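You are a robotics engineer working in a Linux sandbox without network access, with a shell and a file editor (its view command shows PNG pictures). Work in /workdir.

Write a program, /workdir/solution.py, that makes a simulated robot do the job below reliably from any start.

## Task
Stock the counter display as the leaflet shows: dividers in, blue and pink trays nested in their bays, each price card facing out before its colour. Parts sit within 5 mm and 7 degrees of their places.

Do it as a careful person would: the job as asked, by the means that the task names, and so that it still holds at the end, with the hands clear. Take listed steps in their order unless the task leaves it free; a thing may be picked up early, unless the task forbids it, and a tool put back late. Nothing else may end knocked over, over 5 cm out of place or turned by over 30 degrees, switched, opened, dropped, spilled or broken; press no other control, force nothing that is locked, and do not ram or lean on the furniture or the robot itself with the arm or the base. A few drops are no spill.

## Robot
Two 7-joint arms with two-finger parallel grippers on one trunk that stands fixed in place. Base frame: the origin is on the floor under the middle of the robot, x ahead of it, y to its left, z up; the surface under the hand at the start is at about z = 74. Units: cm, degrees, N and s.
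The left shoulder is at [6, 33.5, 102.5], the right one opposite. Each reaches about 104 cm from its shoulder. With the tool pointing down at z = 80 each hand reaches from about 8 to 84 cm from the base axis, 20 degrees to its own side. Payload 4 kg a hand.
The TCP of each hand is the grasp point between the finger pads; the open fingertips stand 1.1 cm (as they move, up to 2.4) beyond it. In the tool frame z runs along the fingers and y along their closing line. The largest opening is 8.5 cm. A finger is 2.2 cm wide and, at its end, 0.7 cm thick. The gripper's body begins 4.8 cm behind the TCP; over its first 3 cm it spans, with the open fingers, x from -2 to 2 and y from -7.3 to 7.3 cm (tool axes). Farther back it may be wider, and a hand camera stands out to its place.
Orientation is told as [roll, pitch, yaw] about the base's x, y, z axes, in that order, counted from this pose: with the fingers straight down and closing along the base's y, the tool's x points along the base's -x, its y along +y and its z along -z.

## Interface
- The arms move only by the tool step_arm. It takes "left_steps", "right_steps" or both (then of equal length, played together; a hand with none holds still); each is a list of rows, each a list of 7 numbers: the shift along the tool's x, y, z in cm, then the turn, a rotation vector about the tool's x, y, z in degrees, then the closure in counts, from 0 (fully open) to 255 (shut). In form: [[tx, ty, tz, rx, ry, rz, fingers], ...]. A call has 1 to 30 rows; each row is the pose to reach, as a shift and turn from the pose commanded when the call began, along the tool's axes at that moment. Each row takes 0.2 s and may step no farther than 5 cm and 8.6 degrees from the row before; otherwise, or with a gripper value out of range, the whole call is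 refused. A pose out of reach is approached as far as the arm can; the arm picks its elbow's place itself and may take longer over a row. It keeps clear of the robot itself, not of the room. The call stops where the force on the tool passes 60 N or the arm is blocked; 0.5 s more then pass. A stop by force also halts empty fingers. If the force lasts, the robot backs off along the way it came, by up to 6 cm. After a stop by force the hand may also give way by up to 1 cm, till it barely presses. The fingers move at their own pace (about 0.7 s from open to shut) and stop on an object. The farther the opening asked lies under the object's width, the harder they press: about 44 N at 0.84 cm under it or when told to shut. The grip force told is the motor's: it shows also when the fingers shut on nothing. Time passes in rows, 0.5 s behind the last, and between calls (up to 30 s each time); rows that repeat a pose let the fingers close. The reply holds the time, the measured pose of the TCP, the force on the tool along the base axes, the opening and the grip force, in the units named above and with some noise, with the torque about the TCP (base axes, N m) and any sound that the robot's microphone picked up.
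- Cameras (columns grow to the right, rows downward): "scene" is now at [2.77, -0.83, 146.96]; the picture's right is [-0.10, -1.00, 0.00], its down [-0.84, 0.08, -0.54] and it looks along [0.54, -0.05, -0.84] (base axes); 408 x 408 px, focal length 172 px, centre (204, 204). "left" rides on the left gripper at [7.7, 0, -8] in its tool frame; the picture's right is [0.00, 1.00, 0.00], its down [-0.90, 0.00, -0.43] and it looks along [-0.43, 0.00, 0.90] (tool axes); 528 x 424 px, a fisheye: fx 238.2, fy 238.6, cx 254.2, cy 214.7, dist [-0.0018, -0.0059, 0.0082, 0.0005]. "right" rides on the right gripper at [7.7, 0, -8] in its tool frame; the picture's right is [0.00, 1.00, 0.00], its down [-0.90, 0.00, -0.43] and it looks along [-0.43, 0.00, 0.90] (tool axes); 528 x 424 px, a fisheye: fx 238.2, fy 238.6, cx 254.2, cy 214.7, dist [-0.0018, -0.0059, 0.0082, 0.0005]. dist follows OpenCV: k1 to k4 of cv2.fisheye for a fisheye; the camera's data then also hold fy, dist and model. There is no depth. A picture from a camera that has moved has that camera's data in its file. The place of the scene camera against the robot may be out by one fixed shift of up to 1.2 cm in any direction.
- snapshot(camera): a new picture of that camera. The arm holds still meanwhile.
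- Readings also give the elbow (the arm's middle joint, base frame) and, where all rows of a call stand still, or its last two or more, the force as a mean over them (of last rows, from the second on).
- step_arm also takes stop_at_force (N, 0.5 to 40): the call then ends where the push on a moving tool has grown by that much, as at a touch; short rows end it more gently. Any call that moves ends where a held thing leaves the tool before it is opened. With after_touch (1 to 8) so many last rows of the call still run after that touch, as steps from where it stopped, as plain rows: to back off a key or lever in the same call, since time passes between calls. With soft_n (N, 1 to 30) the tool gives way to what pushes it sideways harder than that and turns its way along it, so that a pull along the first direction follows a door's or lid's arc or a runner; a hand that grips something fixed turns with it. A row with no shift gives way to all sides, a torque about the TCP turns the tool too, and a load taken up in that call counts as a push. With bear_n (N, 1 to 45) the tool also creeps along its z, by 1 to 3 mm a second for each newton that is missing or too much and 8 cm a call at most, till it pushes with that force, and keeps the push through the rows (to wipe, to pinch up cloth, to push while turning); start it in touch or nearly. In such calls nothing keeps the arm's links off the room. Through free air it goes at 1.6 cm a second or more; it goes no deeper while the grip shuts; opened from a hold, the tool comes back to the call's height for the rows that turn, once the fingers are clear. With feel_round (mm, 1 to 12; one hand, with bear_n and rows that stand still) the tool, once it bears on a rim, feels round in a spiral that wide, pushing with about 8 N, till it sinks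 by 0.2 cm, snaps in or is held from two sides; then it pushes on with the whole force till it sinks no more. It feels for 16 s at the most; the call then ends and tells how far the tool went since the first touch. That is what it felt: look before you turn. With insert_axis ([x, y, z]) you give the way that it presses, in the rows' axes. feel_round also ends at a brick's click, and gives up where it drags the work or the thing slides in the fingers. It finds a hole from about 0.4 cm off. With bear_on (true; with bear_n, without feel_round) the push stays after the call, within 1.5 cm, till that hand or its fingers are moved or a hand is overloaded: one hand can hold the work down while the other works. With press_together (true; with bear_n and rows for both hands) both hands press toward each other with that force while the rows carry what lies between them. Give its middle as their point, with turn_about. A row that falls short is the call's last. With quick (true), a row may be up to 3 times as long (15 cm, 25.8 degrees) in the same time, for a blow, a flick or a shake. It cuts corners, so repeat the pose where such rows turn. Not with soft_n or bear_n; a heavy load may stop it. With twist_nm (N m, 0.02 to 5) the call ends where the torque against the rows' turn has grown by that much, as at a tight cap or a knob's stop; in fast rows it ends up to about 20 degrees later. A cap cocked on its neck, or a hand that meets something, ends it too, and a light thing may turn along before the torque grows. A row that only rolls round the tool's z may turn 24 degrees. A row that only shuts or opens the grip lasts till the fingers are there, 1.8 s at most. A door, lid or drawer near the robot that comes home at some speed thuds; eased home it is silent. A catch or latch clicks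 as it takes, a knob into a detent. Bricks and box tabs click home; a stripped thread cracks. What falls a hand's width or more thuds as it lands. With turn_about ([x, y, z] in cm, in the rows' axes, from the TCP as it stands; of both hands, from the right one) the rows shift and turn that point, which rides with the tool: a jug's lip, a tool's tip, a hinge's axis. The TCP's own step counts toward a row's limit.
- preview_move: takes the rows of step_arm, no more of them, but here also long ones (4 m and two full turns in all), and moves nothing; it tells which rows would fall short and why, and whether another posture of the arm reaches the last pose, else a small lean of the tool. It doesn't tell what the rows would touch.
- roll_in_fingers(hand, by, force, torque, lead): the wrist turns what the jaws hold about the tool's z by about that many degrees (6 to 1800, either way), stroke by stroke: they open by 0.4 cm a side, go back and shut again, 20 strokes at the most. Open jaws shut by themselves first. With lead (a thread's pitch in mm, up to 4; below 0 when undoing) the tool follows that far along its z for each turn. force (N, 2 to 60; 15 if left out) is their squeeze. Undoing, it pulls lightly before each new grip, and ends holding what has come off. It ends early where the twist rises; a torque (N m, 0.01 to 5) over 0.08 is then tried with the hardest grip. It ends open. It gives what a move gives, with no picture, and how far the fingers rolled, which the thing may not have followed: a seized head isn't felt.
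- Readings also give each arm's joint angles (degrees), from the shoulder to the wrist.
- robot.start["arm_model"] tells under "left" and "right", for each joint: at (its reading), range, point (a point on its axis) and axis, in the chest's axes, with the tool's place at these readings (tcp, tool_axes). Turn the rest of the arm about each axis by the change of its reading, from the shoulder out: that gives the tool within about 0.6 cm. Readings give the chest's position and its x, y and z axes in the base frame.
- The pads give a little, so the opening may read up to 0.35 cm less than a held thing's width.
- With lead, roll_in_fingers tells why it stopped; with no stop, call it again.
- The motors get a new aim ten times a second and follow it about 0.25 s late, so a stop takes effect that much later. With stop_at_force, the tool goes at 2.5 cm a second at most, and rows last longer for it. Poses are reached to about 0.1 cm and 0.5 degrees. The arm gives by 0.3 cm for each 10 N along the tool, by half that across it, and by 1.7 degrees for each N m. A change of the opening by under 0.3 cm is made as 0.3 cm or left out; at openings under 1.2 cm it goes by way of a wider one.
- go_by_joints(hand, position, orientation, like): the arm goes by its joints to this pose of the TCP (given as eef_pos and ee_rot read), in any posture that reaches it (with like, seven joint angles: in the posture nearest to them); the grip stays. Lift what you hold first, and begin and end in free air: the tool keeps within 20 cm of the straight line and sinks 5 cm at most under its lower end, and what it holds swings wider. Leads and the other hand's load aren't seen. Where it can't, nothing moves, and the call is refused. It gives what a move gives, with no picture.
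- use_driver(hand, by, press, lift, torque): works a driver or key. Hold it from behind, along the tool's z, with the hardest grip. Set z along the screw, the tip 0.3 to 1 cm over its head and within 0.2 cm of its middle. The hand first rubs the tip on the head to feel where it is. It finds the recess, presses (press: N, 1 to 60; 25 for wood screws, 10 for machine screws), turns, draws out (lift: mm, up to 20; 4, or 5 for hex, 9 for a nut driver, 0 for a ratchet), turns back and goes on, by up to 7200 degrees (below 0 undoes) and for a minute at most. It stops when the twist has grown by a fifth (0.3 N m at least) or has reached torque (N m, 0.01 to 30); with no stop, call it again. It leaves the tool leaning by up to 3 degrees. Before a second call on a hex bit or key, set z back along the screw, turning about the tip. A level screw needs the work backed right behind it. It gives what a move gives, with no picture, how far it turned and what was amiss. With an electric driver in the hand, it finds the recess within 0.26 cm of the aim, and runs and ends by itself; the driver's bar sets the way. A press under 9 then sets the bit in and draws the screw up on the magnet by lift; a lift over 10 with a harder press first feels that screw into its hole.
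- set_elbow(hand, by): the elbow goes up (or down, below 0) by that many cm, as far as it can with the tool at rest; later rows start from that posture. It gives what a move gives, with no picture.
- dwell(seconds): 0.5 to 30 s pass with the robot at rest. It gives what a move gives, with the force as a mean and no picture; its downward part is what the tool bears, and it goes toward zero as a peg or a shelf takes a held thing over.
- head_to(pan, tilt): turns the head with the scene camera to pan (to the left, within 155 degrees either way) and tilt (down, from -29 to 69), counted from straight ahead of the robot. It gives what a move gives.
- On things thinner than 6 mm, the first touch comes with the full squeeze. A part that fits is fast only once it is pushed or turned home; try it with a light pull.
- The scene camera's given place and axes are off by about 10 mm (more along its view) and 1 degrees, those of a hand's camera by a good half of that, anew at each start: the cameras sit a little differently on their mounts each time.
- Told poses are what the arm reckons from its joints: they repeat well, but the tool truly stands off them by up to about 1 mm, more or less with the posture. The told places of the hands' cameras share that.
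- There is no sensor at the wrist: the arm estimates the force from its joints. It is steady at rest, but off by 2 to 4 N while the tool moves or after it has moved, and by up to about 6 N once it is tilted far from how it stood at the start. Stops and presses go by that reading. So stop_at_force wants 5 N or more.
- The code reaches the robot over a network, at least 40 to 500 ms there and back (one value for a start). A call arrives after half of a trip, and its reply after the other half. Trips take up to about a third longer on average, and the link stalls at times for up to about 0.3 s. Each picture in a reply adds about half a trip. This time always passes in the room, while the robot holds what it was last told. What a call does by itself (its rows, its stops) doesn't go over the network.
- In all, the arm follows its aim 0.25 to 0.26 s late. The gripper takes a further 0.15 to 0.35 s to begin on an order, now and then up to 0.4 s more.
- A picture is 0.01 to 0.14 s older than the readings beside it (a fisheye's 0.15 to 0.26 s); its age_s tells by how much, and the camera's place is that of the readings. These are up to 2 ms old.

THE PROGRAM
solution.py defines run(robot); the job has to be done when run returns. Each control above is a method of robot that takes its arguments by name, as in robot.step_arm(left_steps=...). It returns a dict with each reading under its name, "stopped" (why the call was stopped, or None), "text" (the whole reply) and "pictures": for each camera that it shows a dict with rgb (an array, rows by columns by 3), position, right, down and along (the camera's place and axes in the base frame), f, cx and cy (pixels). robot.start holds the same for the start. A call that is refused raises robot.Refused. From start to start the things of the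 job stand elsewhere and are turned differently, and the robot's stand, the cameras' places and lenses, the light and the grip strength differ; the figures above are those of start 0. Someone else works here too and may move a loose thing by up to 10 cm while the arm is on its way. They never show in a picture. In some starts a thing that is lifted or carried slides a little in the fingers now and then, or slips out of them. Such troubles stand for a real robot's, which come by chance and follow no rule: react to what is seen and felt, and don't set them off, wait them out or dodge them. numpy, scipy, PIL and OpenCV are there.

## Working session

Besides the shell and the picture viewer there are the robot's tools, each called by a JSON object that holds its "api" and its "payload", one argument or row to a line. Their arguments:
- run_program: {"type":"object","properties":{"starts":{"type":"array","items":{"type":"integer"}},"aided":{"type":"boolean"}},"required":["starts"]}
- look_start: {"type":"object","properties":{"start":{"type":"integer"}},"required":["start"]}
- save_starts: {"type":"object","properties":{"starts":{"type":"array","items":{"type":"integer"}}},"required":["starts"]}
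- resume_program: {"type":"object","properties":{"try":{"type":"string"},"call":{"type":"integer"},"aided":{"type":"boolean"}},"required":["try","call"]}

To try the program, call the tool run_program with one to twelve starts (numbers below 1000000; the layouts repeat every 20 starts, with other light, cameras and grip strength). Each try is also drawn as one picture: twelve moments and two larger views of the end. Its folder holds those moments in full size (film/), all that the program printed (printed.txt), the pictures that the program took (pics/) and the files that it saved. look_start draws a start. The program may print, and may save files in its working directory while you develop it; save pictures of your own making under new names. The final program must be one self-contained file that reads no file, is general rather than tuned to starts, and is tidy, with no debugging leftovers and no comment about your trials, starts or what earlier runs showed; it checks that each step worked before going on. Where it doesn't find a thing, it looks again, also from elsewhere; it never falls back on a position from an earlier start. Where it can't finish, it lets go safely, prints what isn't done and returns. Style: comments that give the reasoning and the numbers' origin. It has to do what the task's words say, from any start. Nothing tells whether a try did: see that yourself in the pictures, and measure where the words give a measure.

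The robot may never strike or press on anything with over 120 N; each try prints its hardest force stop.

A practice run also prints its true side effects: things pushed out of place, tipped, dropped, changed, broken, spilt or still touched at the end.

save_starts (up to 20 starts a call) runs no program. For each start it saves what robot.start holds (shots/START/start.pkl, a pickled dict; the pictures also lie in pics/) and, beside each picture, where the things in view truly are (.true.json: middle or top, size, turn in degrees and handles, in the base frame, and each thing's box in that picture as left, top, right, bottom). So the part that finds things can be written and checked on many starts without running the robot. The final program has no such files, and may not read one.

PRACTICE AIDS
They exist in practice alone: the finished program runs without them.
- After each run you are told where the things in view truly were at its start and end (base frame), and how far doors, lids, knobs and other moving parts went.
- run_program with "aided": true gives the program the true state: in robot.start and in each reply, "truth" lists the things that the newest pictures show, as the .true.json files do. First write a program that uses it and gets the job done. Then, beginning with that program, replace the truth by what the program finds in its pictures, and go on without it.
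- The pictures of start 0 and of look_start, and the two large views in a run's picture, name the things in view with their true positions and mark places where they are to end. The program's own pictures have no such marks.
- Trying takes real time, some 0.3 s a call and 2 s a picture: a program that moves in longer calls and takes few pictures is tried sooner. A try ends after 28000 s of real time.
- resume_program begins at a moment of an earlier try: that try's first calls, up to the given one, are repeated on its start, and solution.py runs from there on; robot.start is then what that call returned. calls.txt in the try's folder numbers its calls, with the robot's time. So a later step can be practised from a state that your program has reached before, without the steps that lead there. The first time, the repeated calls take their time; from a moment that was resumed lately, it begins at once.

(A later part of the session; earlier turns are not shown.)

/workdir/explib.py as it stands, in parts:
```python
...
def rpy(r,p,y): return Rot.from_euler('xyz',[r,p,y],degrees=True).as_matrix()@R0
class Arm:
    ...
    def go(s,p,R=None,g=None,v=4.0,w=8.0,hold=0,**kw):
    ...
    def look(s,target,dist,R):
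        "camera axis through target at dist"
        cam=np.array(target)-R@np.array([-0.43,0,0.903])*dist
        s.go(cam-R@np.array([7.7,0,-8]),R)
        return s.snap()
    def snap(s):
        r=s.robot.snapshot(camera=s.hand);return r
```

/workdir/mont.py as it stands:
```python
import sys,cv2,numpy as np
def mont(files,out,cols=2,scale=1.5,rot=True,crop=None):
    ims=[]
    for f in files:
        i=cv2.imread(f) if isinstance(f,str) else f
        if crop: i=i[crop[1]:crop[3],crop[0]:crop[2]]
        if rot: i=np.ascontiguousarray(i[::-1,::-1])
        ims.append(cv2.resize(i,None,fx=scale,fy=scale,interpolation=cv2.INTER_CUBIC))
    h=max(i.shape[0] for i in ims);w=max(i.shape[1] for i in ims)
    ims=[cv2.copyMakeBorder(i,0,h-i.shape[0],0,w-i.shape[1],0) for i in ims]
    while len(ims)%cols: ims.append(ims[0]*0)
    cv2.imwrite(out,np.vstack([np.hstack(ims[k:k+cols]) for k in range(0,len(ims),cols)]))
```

View /workdir/v/a.png

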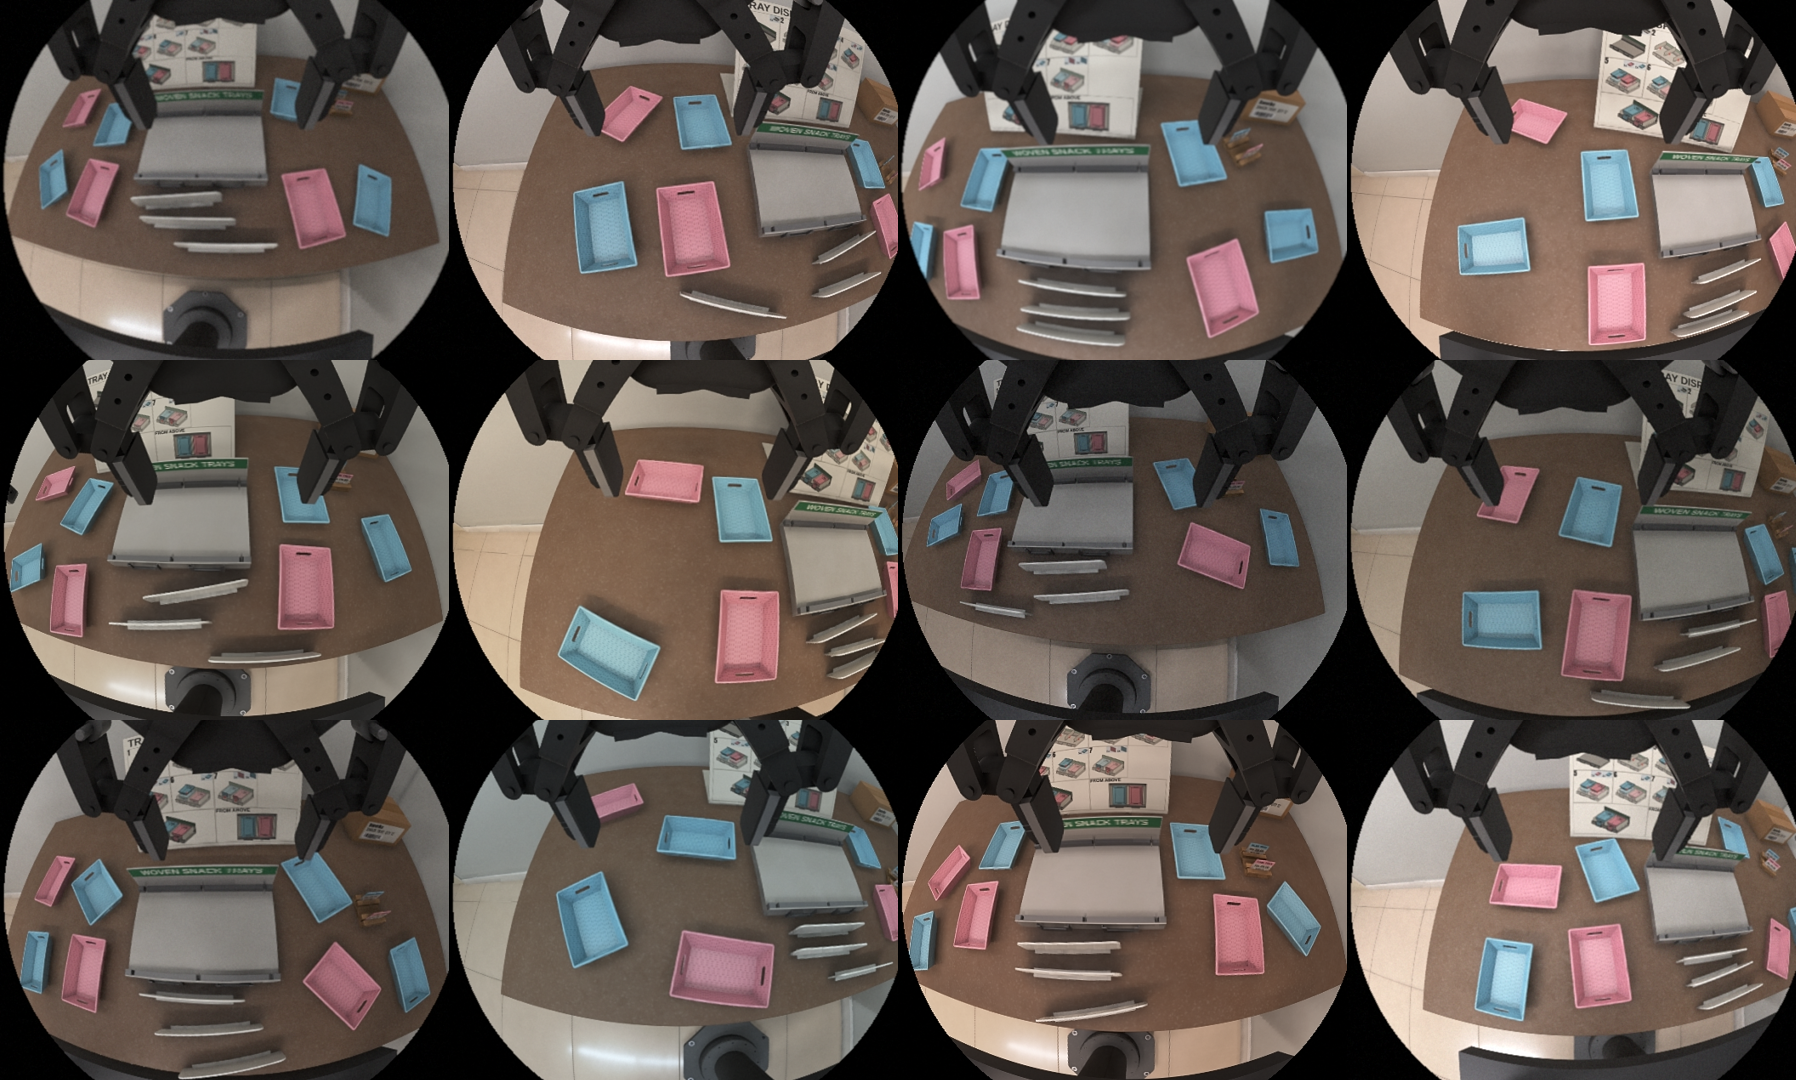

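```bash
cd /workdir; cat explib.py > solution.py; cat >> solution.py <<'E'
def run(robot):
    L=Arm(robot,'left');R=Arm(robot,'right')
    L.go([45,30,108],rpy(0,0,30))
    def O(tilt,yaw,roll=0): return Rot.from_euler('z',yaw,degrees=True).as_matrix()@rpy(roll,tilt,0)
    R.go([52,-16,100])
    for yaw in (-10,-50,-90,-135,-180):
        R.look([56,-12,76],25,O(8,yaw))
    # front rail and pockets from behind / above / side
    R.look([50,-18.5,77],15,O(5,-180))
    R.look([49,-5.5,77],14.5,O(20,-180))
    R.look([48.5,-12,77],15,O(0,-135))
    R.look([48,-18.5,77],13.5,O(10,-90))
    R.look([48,-5.5,77],13.5,O(-5,-90))
    R.look([48,2,76],17,O(-20,-90))
    R.go(R.p+[0,0,8])
    R.look([65,1,78],20,O(-15,-80))
    R.look([65,-12,78],19,O(10,-90))
    R.look([65,-24,78],19,O(0,-60))
    R.go(R.p+[-4,0,5])
    R.look([66,-23,77],17,O(-10,-10))
    R.look([48,-5.5,76],15,O(-25,-10))
    R.look([48,-18.5,76.5],15,O(-25,-10))
    R.look([48,-18.5,77],13,O(8,-10))
    # divider
    R.look([35,-18.3,77],17,O(-25,-10))
    R.go(R.p+[0,0,6])
    R.look([35,-24,77],15,O(-10,-90))
    R.look([40,-12,77],17,O(-20,-110))
    R.go(R.p+[0,0,8])
    # tray at 38.3,-54.7
    R.look([38.3,-54.7,76],19,O(15,-90))
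    R.look([38.3,-54.7,76],20,O(-30,-70))
    R.look([38.3,-47,76],15,O(-40,-90))
    R.go(R.p+[0,0,8])
    R.look([38.3,-54.7,76],19,O(-30,-30))
    R.go(R.p+[0,0,8])
    R.look([62.9,-49.3,77],15,O(5,-70))
    R.look([62.9,-49.3,77],15,O(0,-150))
    R.look([62.9,-49.3,77],16,O(-25,-160))
    R.go(R.p+[0,0,15])
    # left hand seen from the right one
    R.go([45,-10,103],O(0,-180));R.go([45,-5,103],O(0,-270))
    L.go([45,19,106],O(0,0))
    R.look([43,19,113],24,O(-55,-270))
    L.go(L.p,g=235,hold=4);R.snap()
    L.go([45,19,106],O(0,90));R.snap()
    L.go(L.p,g=0,hold=4);R.snap()
    L.go(L.p,g=200,hold=4);R.snap();print(L.r['left_opening'])
    for g in (220,230,240,250,255,180,150,100):
        L.go(L.p,g=g,hold=4);print(g,L.r['left_opening'],L.r['left_gripper_force'])
E
```

```text
(no output)
```

{"api": "run_program", "payload": {
  "starts": [1]
}}

```text
start 1: the program ran to its end; ended at 127 s after 86 calls; force stops 0; side effects: none; picture: runs/004_start1/film.png
truly, at the start (base frame, cm): shelf divider middle [35.7, 8.4, 76.5], turned 71.0 degrees; shelf divider middle [34.9, -18.3, 76.5], turned -88.0 degrees; shelf divider middle [43.2, -18.8, 76.5], turned 101.0 degrees; snack tray middle [73.6, 13.0, 75.9], turned -83.0 degrees; snack tray middle [38.3, -54.7, 75.9], turned 177.0 degrees; snack tray middle [49.5, 31.2, 75.9], turned 104.0 degrees; snack tray middle [63.9, -34.7, 75.9], turned -92.0 degrees; snack tray middle [50.0, 15.4, 75.9], turned -82.0 degrees; snack tray middle [45.7, -37.5, 75.9], turned -78.0 degrees; snack tray middle [76.6, 30.0, 75.9], turned 60.0 degrees; price card middle [65.2, -48.4, 77.1], turned -68.0 degrees; price card middle [60.6, -50.2, 77.1], turned -68.0 degrees; counter display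 middle [57.7, -12.0, 79.0], turned -90.0 degrees; ticket block middle [62.9, -49.3, 75.0], turned -68.0 degrees; leaflet middle [87.8, -16.2, 87.3], turned -88.0 degrees
truly, at the end (base frame, cm): shelf divider middle [35.7, 8.4, 76.5], turned 71.0 degrees; shelf divider middle [34.9, -18.3, 76.5], turned -88.0 degrees; shelf divider middle [43.2, -18.8, 76.5], turned 101.0 degrees; snack tray middle [73.6, 13.0, 75.9], turned -83.0 degrees; snack tray middle [38.3, -54.7, 75.9], turned 177.0 degrees; snack tray middle [49.5, 31.2, 75.9], turned 104.0 degrees; snack tray middle [63.9, -34.7, 75.9], turned -92.0 degrees; snack tray middle [50.0, 15.4, 75.9], turned -82.0 degrees; snack tray middle [45.7, -37.5, 75.9], turned -78.0 degrees; snack tray middle [76.6, 30.0, 75.9], turned 60.0 degrees; price card middle [65.2, -48.4, 77.1], turned -68.0 degrees; price card middle [60.6, -50.2, 77.1], turned -68.0 degrees; leaflet middle [87.8, -16.2, 87.3], turned -88.0 degrees; counter display middle [57.7, -12.0, 79.0], turned -90.0 degrees
 time: 90.2
left_eef_pos: [45.0, 29.95, 108.03]
left_ee_rot: [0.1, 0.0, 29.9]
left_contact_force: [1.9, -1.0, -0.7]
left_moment: [0.02, 0.26, 0.03]
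left_opening: 8.51
left_gripper_force: 0.1
left_joint angles: [-19.0, 13.2, -29.9, 86.9, 6.7, 81.6, 138.8]
left_elbow: [14.6, 36.6, 143.51]
right_eef_pos: [65.7, -18.36, 88.77]
right_ee_rot: [2.5, 7.8, 147.6]
right_contact_force: [-0.7, -1.6, -1.9]
right_moment: [0.02, 0.01, 0.14]
right_opening: 8.51
right_gripper_force: 0.0
right_joint angles: [3.8, 50.3, -30.0, 65.0, 32.8, 69.7, -68.0]
right_elbow: [38.09, -31.49, 129.59]
right joints allow a turn about the tool's z of: [150.0, -260.0]
chest position: [0.0, -0.0, 102.47]
chest axes: [[1.0, 0.0, 0.0], [0.0, 1.0, 0.0], [0.0, 0.0, 1.0]]
head pan, tilt: [-11.1, 58.9]
off [ 23.43  -9.02 -14.37] time: 94.0
left_eef_pos: [45.0, 29.95, 108.02]
left_ee_rot: [0.1, 0.0, 29.9]
left_contact_force: [2.0, -0.7, -1.1]
left_moment: [-0.07, 0.23, 0.05]
left_opening: 8.51
left_gripper_force: 0.0
left_joint angles: [-19.0, 13.2, -29.9, 87.0, 6.7, 81.6, 138.8]
left_elbow: [14.6, 36.6, 143.51]
right_eef_pos: [68.43, -14.02, 88.63]
right_ee_rot: [-7.9, 2.6, 57.6]
right_contact_force: [0.0, -1.1, -0.8]
right_moment: [0.02, 0.11, 0.14]
right_opening: 8.51
right_gripper_force: 0.0
right_joint angles: [16.7, 53.2, -9.7, 53.2, 16.5, 72.2, -149.4]
right_elbow: [38.38, -23.88, 127.81]
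right joints allow a turn about the tool's z of: [50.0, -340.0]
chest position: [0.0, -0.0, 102.47]
chest axes: [[1.0, 0.0, 0.0], [0.0, 1.0, 0.0], [0.0, 0.0, 1.0]]
head pan, tilt: [-11.1, 58.9]
off [ 28.33        -8.01778299 -15.33575868] time: 97.8
left_eef_pos: [44.99, 18.97, 105.99]
left_ee_rot: [0.0, -0.3, 0.1]
left_contact_force: [0.5, -0.2, 0.2]
left_moment: [0.0, 0.21, -0.03]
left_opening: 8.51
left_gripper_force: 0.1
left_joint angles: [-8.0, 18.4, -38.3, 86.1, 11.6, 79.3, 148.8]
left_elbow: [18.69, 35.51, 142.5]
right_eef_pos: [71.33, -1.72, 103.36]
right_ee_rot: [-13.1, -51.4, 68.0]
right_contact_force: [0.0, -1.7, -1.0]
right_moment: [-0.04, -0.13, 0.4]
right_opening: 8.51
right_gripper_force: 0.0
right_joint angles: [-11.2, 42.2, -44.4, 82.9, -5.3, 19.0, -126.8]
right_elbow: [33.28, -39.21, 133.88]
right joints allow a turn about the tool's z of: [90.0, -360.0]
chest position: [0.0, -0.0, 102.47]
chest axes: [[1.0, 0.0, 0.0], [0.0, 1.0, 0.0], [0.0, 0.0, 1.0]]
head pan, tilt: [-11.1, 58.9]
1.88
220 1.19 0.1
230 0.76 0.0
240 0.56 0.1
250 0.13 0.1
255 0.0 33.2
180 2.48 0.1
150 3.46 0.0
100 5.21 0.0
```

```bash
cd /workdir; grep -E "^off|right hand|right_joint|STOP|right_ee_rot" runs/004_start1/printed.txt | cut -c1-260
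```

```text
off [-1.0969107  -0.15028936  0.08572333] time: 31.6
right_ee_rot: [0.1, -15.2, -80.6]
right_joint angles: [38.6, 77.5, -15.8, 2.3, 29.5, 107.4, 63.4]
right hand out of reach, approached as far as the arm can: row 5 (row 5: joint 4 at its end (1 is at the shoulder); short by 1.1 cm and 1.0 degrees)
off [-1.2        -0.06276328  0.21050076] time: 35.0
right_ee_rot: [0.4, 9.8, -90.6]
right_joint angles: [0.6, 50.6, -29.0, 67.2, 14.6, 62.9, 63.9]
off [-1.255       0.01296806  0.193     ] time: 37.2
right_ee_rot: [0.0, 0.0, -60.5]
right_joint angles: [-6.0, 49.6, -31.7, 69.6, 25.7, 67.6, 93.4]
off [-1.295       0.04296806  0.263     ] time: 38.6
right_ee_rot: [0.2, -0.2, -60.6]
right_joint angles: [-8.0, 41.5, -33.6, 75.8, 23.4, 69.2, 92.3]
off [-1.28114502 -0.18496584  0.28295542] time: 41.4
right_ee_rot: [-0.2, -10.1, -10.5]
right_joint angles: [-9.4, 48.9, -39.0, 82.9, 42.6, 53.7, 127.6]
off [-1.1378572  -0.03020694  0.13625049] time: 44.0
right_ee_rot: [-0.1, -25.4, -10.4]
right_joint angles: [32.8, 37.8, -22.2, 113.7, 68.6, 38.1, 61.6]
off [-1.2078572   0.13979306  0.14625049] time: 46.6
right_ee_rot: [0.0, -25.3, -10.4]
right_joint angles: [21.1, 29.9, -15.4, 129.3, 85.0, 24.9, 56.1]
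off [-1.19018461  0.14319289  0.19104293] time: 49.0
right_ee_rot: [0.0, 7.9, -10.5]
right_joint angles: [-12.0, 52.0, -48.1, 94.0, 37.3, 59.2, 121.5]
off [-1.15862059  0.33191066  0.15291034] time: 52.9
right_ee_rot: [-0.2, -25.1, -10.5]
right_joint angles: [15.4, 29.2, -53.2, 144.7, 82.6, 47.6, 30.7]
off [-1.22862059  0.18191066  0.13291034] time: 55.0
right_ee_rot: [-0.2, -25.1, -10.4]
right_joint angles: [-5.5, 21.1, -74.7, 139.2, 64.3, 51.4, 52.5]
off [-1.23        0.13813055  0.14218079] time: 58.0
right_ee_rot: [0.0, -10.0, -90.6]
right_joint angles: [-10.2, 33.8, -50.9, 127.7, 48.0, 47.8, 13.7]
off [-1.21456007  0.10181281  0.07893169] time: 60.0
right_ee_rot: [0.2, -20.0, -110.7]
right_joint angles: [16.5, 48.0, -42.9, 92.6, 37.2, 74.9, -2.9]
off [-1.16456007  0.12181281  0.16893169] time: 61.5
right_ee_rot: [0.3, -19.7, -110.7]
right_joint angles: [15.2, 41.0, -45.3, 87.5, 32.2, 84.3, 2.0]
off [-1.55        0.20602086  0.30337226] time: 65.4
right_ee_rot: [0.1, 14.7, -90.7]
right_joint angles: [-83.6, 50.6, -64.2, 103.5, 35.5, 62.3, 96.5]
off [-1.40306036  0.2109282   0.23778444] time: 68.0
right_ee_rot: [0.4, -30.3, -70.5]
right_joint angles: [-37.7, 29.4, -45.0, 142.5, 87.5, 48.8, 27.7]
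off [-1.38        0.15329826  0.21879905] time: 69.6
right_ee_rot: [0.3, -40.2, -90.8]
right_joint angles: [-11.8, 45.7, -38.4, 129.3, 72.9, 68.8, 3.8]
off [-1.43        0.16329826  0.21879905] time: 71.0
right_ee_rot: [0.4, -40.0, -90.7]
right_joint angles: [-17.7, 32.7, -45.1, 126.5, 61.9, 72.6, 19.1]
off [0.97759731 4.49723403 3.24480538] time: 73.5
right_ee_rot: [-1.6, -35.7, -63.1]
right_joint angles: [-41.9, 34.9, -64.2, 144.8, 86.2, 66.5, 25.9]
right hand out of reach, approached as far as the arm can: row 4 (row 4: joint 4 at its end (1 is at the shoulder); short by 0.6 cm and 3.0 degrees)
off [0.71759731 5.35723403 3.15480538] time: 75.0
right_ee_rot: [-1.5, -35.7, -62.9]
right_joint angles: [-62.9, 18.1, -82.4, 137.4, 67.0, 60.7, 51.7]
off [ -3.37118933 -12.24572066   5.46504508] time: 78.1
right_ee_rot: [2.7, -0.4, -103.7]
right_joint angles: [-53.0, 62.0, -62.9, 62.4, 53.6, 79.4, 76.3]
off [ -2.54746825 -11.395        5.265     ] time: 81.3
right_ee_rot: [5.5, 1.8, 176.0]
right_joint angles: [-46.8, 53.6, -46.5, 69.0, 43.7, 70.8, -4.4]
off [ -2.83234877 -13.05783952   5.08958041] time: 84.5
right_ee_rot: [5.5, -18.5, 165.6]
right_joint angles: [-23.8, 77.8, -35.4, 2.9, 43.9, 117.2, 11.4]
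right hand out of reach, approached as far as the arm can: row 4 (row 4: joint 4, 6 at its end (1 is at the shoulder); short by 0.6 cm and 4.0 degrees)
off [ -2.74234877 -13.14783952  -9.69041959] time: 85.9
right_ee_rot: [5.5, -18.2, 165.6]
right_joint angles: [-23.4, 78.2, -35.1, 1.1, 44.1, 117.9, 12.3]
right hand out of reach, approached as far as the arm can: row 1 (row 1: joint 4, 6 at its end (1 is at the shoulder); short by 3.5 cm and 0.0 degrees)
off [ 20.7   -8.36 -14.23] time: 90.2
right_ee_rot: [2.5, 7.8, 147.6]
right_joint angles: [3.8, 50.3, -30.0, 65.0, 32.8, 69.7, -68.0]
off [ 23.43  -9.02 -14.37] time: 94.0
right_ee_rot: [-7.9, 2.6, 57.6]
right_joint angles: [16.7, 53.2, -9.7, 53.2, 16.5, 72.2, -149.4]
off [ 28.33        -8.01778299 -15.33575868] time: 97.8
right_ee_rot: [-13.1, -51.4, 68.0]
right_joint angles: [-11.2, 42.2, -44.4, 82.9, -5.3, 19.0, -126.8]
```

```bash
cd /workdir; cat > off.py <<'E'
"offline tools: load pictures, fisheye, SIFT bundle adjustment"
import json,glob,cv2,numpy as np,pickle
from scipy.spatial.transform import Rotation as Rot
from scipy.optimize import least_squares
np.set_printoptions(precision=3,suppress=True,linewidth=160)
def load(f):
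    j=json.load(open(f.replace('.png','.json')));j={k:(np.array(v) if isinstance(v,list) else v) for k,v in j.items()}
    j['rgb']=cv2.imread(f)[...,::-1].copy();j['file']=f
    return j
def pose(p,c=None):
    R=np.array([p['right'],p['down'],p['along']]).T
    U,_,V=np.linalg.svd(R);R=U@V;t=np.array(p['position'],float)
    if c is not None:
        t=t+R@c[:3];R=R@Rot.from_rotvec(c[3:6],degrees=True).as_matrix()
    return R,t
def proj(p,X,c=None):
    R,t=pose(p,c);Y=(np.asarray(X)-t)@R
    if 'dist' not in p: return np.stack([p['f']*Y[...,0]/Y[...,2]+p['cx'],p['f']*Y[...,1]/Y[...,2]+p['cy']],-1)
    r=np.hypot(Y[...,0],Y[...,1])+1e-12;th=np.arctan2(r,Y[...,2]);k=p['dist'];t2=th*th
    d=th*(1+t2*(k[0]+t2*(k[1]+t2*(k[2]+t2*k[3]))))/r
    return np.stack([p['f']*d*Y[...,0]+p['cx'],p['fy']*d*Y[...,1]+p['cy']],-1)
def camray(p,uv):
    uv=np.asarray(uv,float);x=(uv[...,0]-p['cx'])/p['f'];y=(uv[...,1]-p['cy'])/p['fy'];d=np.hypot(x,y)+1e-12;th=d.copy();k=p['dist']
    for _ in range(8):
        t2=th*th;th=d/(1+t2*(k[0]+t2*(k[1]+t2*(k[2]+t2*k[3]))))
    return np.stack([np.sin(th)*x/d,np.sin(th)*y/d,np.cos(th)],-1)
def ray(p,uv,c=None):
    R,t=pose(p,c);return t,camray(p,uv)@R.T
def rect(p,c,o,u,v,w,h,s):
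    "picture resampled on the plane o+a*u+b*v, a in 0..w, b in 0..h, s px per cm"
    a,b=np.meshgrid(np.arange(int(w*s))/s,np.arange(int(h*s))/s)
    X=np.array(o,float)+a[...,None]*np.array(u,float)+b[...,None]*np.array(v,float)
    m=proj(p,X,c).astype('f4');return cv2.remap(p['rgb'][...,::-1].copy(),m[...,0],m[...,1],cv2.INTER_CUBIC)
def grid(im,s,a0,b0,da=1,db=1,step=1):
    im=im.copy();h,w=im.shape[:2]
    for k in np.arange(0,w/s,step):
        x=int(round(k*s));cv2.line(im,(x,0),(x,8),(0,255,255),1);cv2.putText(im,'%g'%round(a0+da*k,2),(x+2,20),0,0.4,(0,255,255),1)
        for j in np.arange(0,h/s,step): cv2.drawMarker(im,(x,int(round(j*s))),(0,255,255),0,3,1)
    for k in np.arange(0,h/s,step):
        y=int(round(k*s));cv2.putText(im,'%g'%round(b0+db*k,2),(2,y+4),0,0.4,(0,255,255),1)
    return im
E
cat > t2.py <<'E'
from off import *
fs=sorted(glob.glob('runs/003_start1/pics/*_right.png'))+sorted(glob.glob('runs/004_start1/pics/*_right.png'))[1:30]
P=[load(f) for f in fs];print(len(P))
sift=cv2.SIFT_create(3000,contrastThreshold=0.01)
med=np.median([p['rgb'].max(2) for p in P],0);mask=cv2.erode((med>62).astype('u1'),np.ones((9,9)))
F=[]
for p in P:
    g=cv2.cvtColor(p['rgb'],cv2.COLOR_RGB2GRAY);k,d=sift.detectAndCompute(g,mask);F.append((np.array([x.pt for x in k])-0.25,d))
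bf=cv2.BFMatcher();M=[]
for i in range(len(P)):
    for j in range(i):
        m=[a for a,b in bf.knnMatch(F[i][1],F[j][1],k=2) if a.distance<0.72*b.distance]
        if len(m)<8: continue
        a=F[i][0][[x.queryIdx for x in m]];b=F[j][0][[x.trainIdx for x in m]];M.append((i,j,a,b))
def res(c,S=None):
    out=[]
    dp=np.zeros(2) if len(c)<7 else c[6:8]
    for i,j,a,b in M:
        t1,r1=ray(P[i],a+dp,c);t2,r2=ray(P[j],b+dp,c);bl=t2-t1;n1=np.cross(bl,r1);n2=np.cross(bl,r2)
        out.append(238*np.sum(n1*r2,1)/np.sqrt((n1**2).sum(1)+(n2**2).sum(1)))
    return np.concatenate(out)
c=np.zeros(6)
for sc in(5,2,0.5):
    r=least_squares(res,c,loss='cauchy',f_scale=sc);c=r.x;e=res(c);print(c,len(e),np.median(abs(e)))
np.save('c1.npy',c)
r=least_squares(res,np.r_[c,0,0],loss='cauchy',f_scale=.5);print(r.x,np.median(abs(r.fun)))
E
time python3 t2.py
```

```text
49
[ 0.158  0.095  0.094  0.359 -0.23   0.252] 46188 23.49126361883639
[ 0.086  0.094  0.103  0.303 -0.104  0.23 ] 46188 23.54714483311207
[ 0.065  0.103  0.1    0.291 -0.065  0.212] 46188 23.54287426311273
[ 0.063  0.107  0.1    0.271 -0.092  0.212  0.123 -0.099] 23.544388087887306
real	1m2.146s
user	1m12.345s
sys	0m0.453s
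```

```bash
cd /workdir; python3 - <<'E'
s=open('t2.py').read()
s=s.replace("c=np.zeros(6)\n","""c=np.zeros(6)
e=res(np.array([0.065,0.103,0.1,0.291,-0.065,0.212]));k=0;M2=[]
for i,j,a,b in M:
    ee=e[k:k+len(a)];k+=len(a);ok=(abs(ee)<2.5)&(np.linalg.norm(a-b,axis=1)>5)
    if ok.sum()>=10 and np.linalg.norm(P[i]['position']-P[j]['position'])>3: M2.append((i,j,a[ok],b[ok]))
M=M2;print(len(M));pickle.dump((fs,M),open('m1.pkl','wb'))
""").replace("(5,2,0.5)","(1,0.3)")
open('t2.py','w').write(s)
E
python3 t2.py
```

```text
49
309
[ 0.056  0.108  0.102  0.304 -0.046  0.212] 13081 0.3935416870376602
[ 0.05   0.115  0.092  0.292 -0.033  0.2  ] 13081 0.3913992519653503
[ 0.045  0.117  0.095  0.266 -0.113  0.207  0.342 -0.154] 0.3910717841906751
```

```bash
cd /workdir; python3 -c "
from mont import *
import glob
fs=sorted(glob.glob('runs/004_start1/pics/*_right.png'))[1:]
print([f[-13:-10] for f in fs])
mont(fs[5:11],'v/a.png',3,1.25,crop=(10,0,500,340))
mont([fs[k] for k in (11,12,14,15,16,17)],'v/b.png',3,1.25,crop=(10,0,500,340))
"
```

```text
['004', '007', '009', '012', '014', '016', '019', '021', '023', '026', '028', '032', '034', '037', '040', '043', '045', '047', '050', '054', '056', '061', '063', '065', '069', '073', '075', '078', '086', '089', '091', '094', '096']
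```

View /workdir/v/a.png

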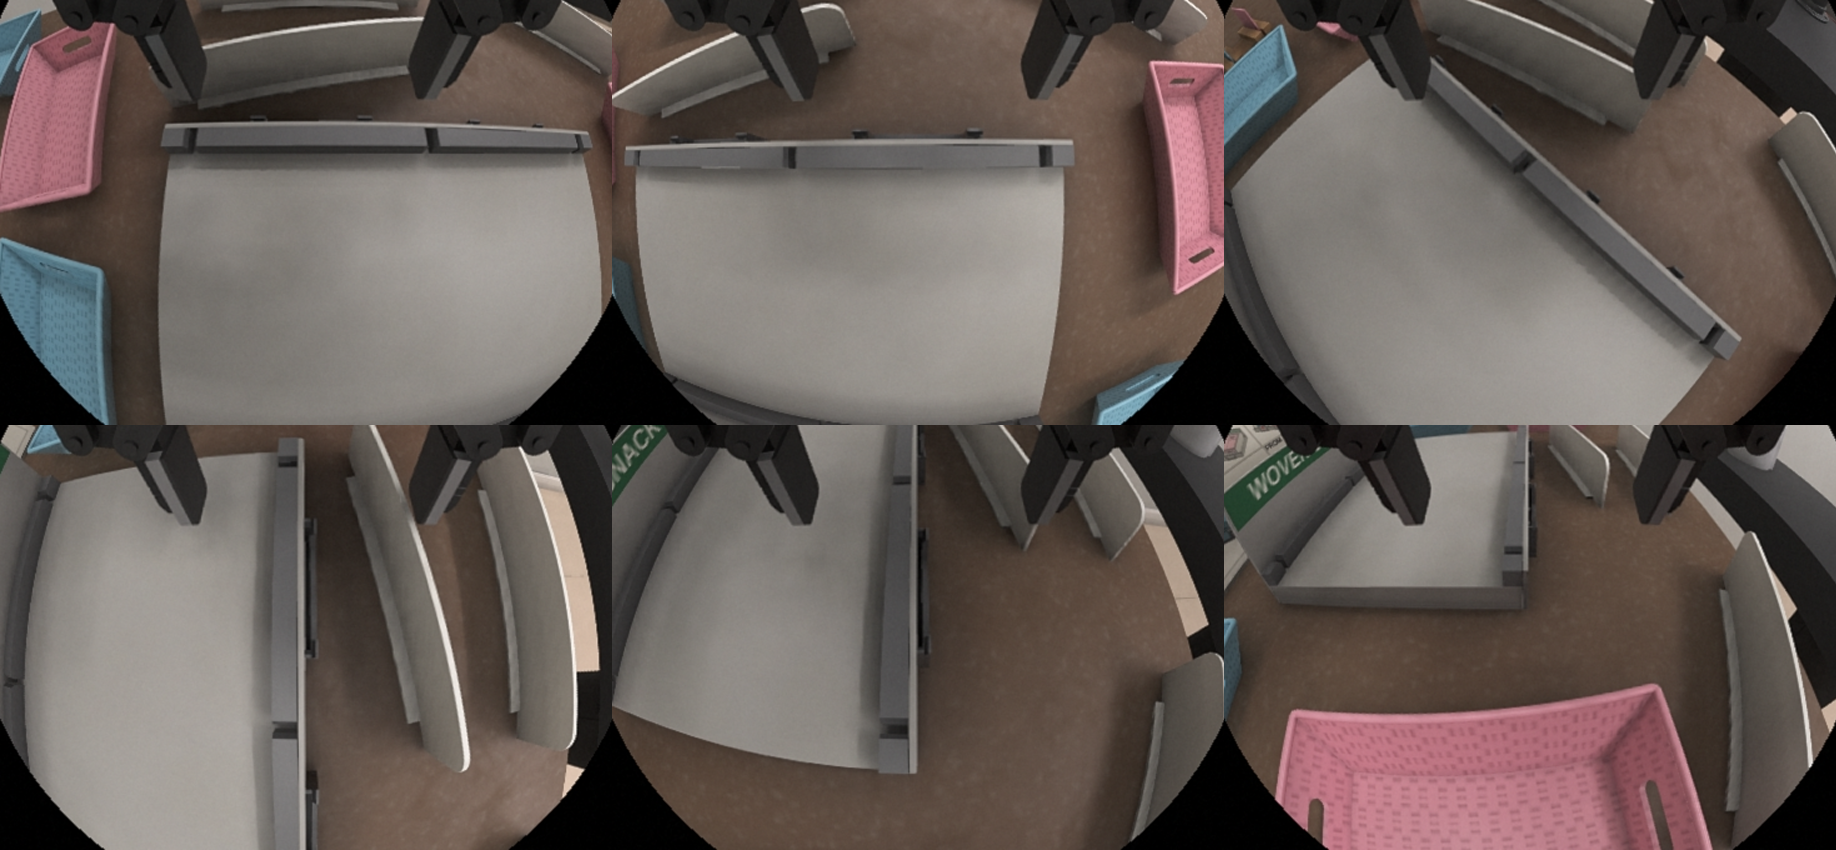

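View /workdir/v/b.png

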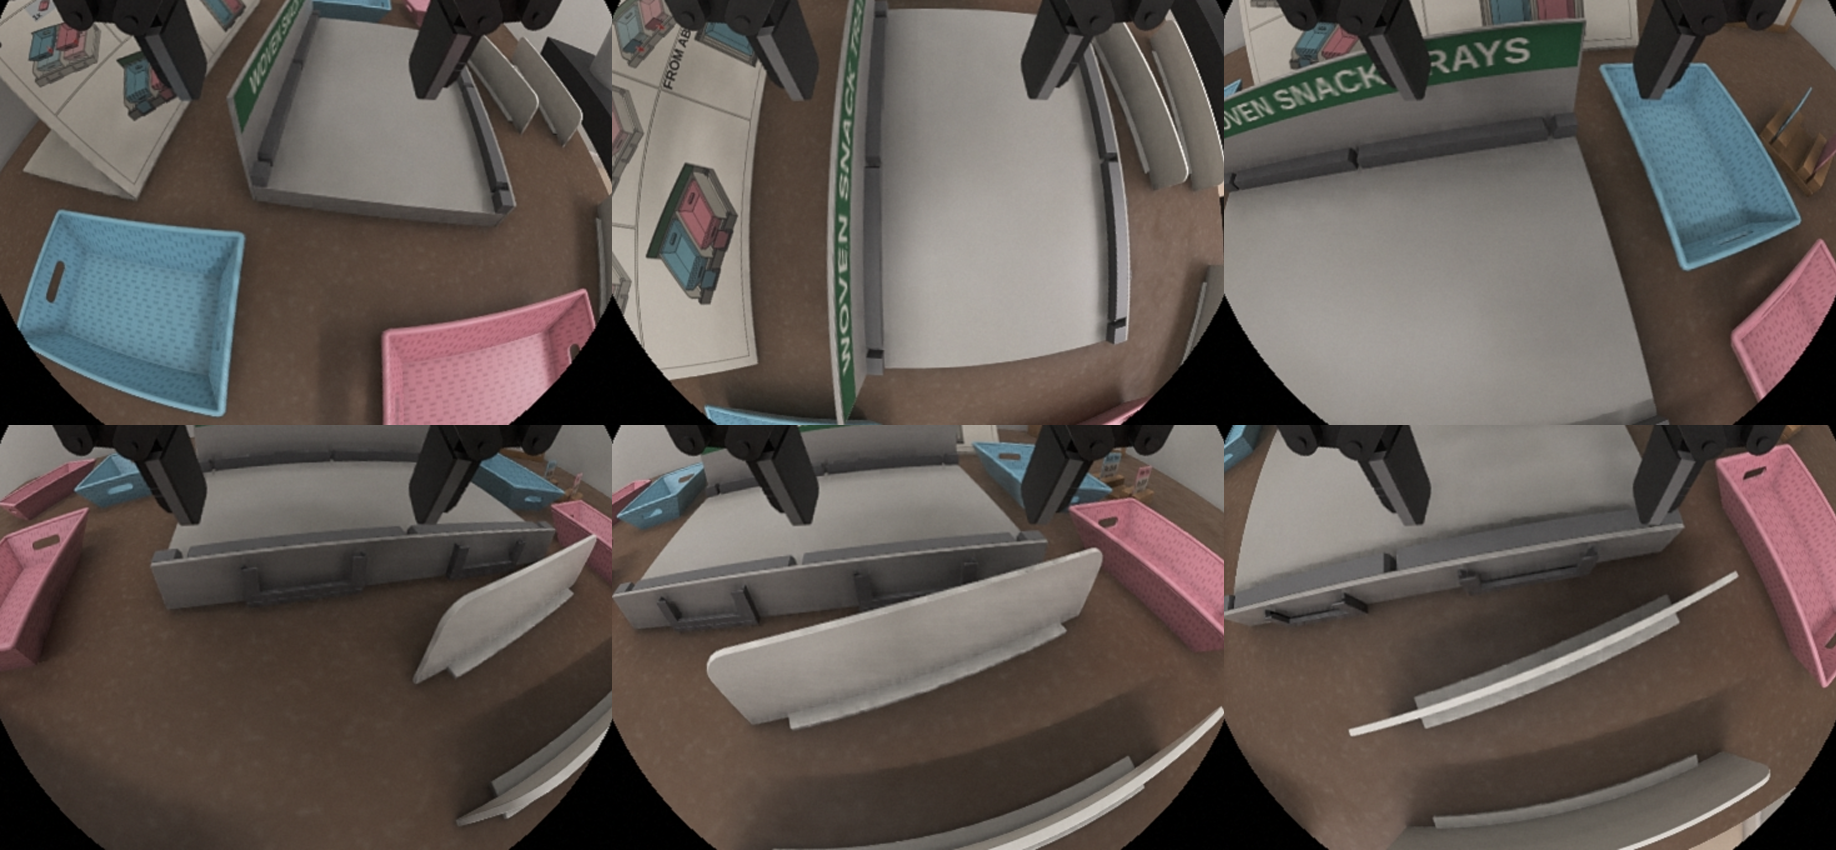

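```bash
cd /workdir; cat > t3.py <<'E'
from off import *
c=np.load('c1.npy')
def P(r,k): return load(f'runs/00{r}_start1/pics/{k:03d}_right.png')
def st(im):
    lo,hi=np.percentile(im,(1,99));return np.clip((im-lo)*255./(hi-lo),0,255).astype('u1')
s=70
a=[grid(st(rect(P(4,k),c,[46.5,2.5,79],[1,0,0],[0,0,-1],23,5.5,s)),s,46.5,79,1,-1) for k in (28,32)]
b=[grid(st(rect(P(r,k),c,[48.2,3.5,78.5],[0,-1,0],[0,0,-1],23,5,s)),s,3.5,78.5,-1,-1) for r,k in ((4,43),(3,35))]
cv2.imwrite('v/a.png',np.vstack(a+b))
E
python3 t3.py
```

```text
(no output)
```

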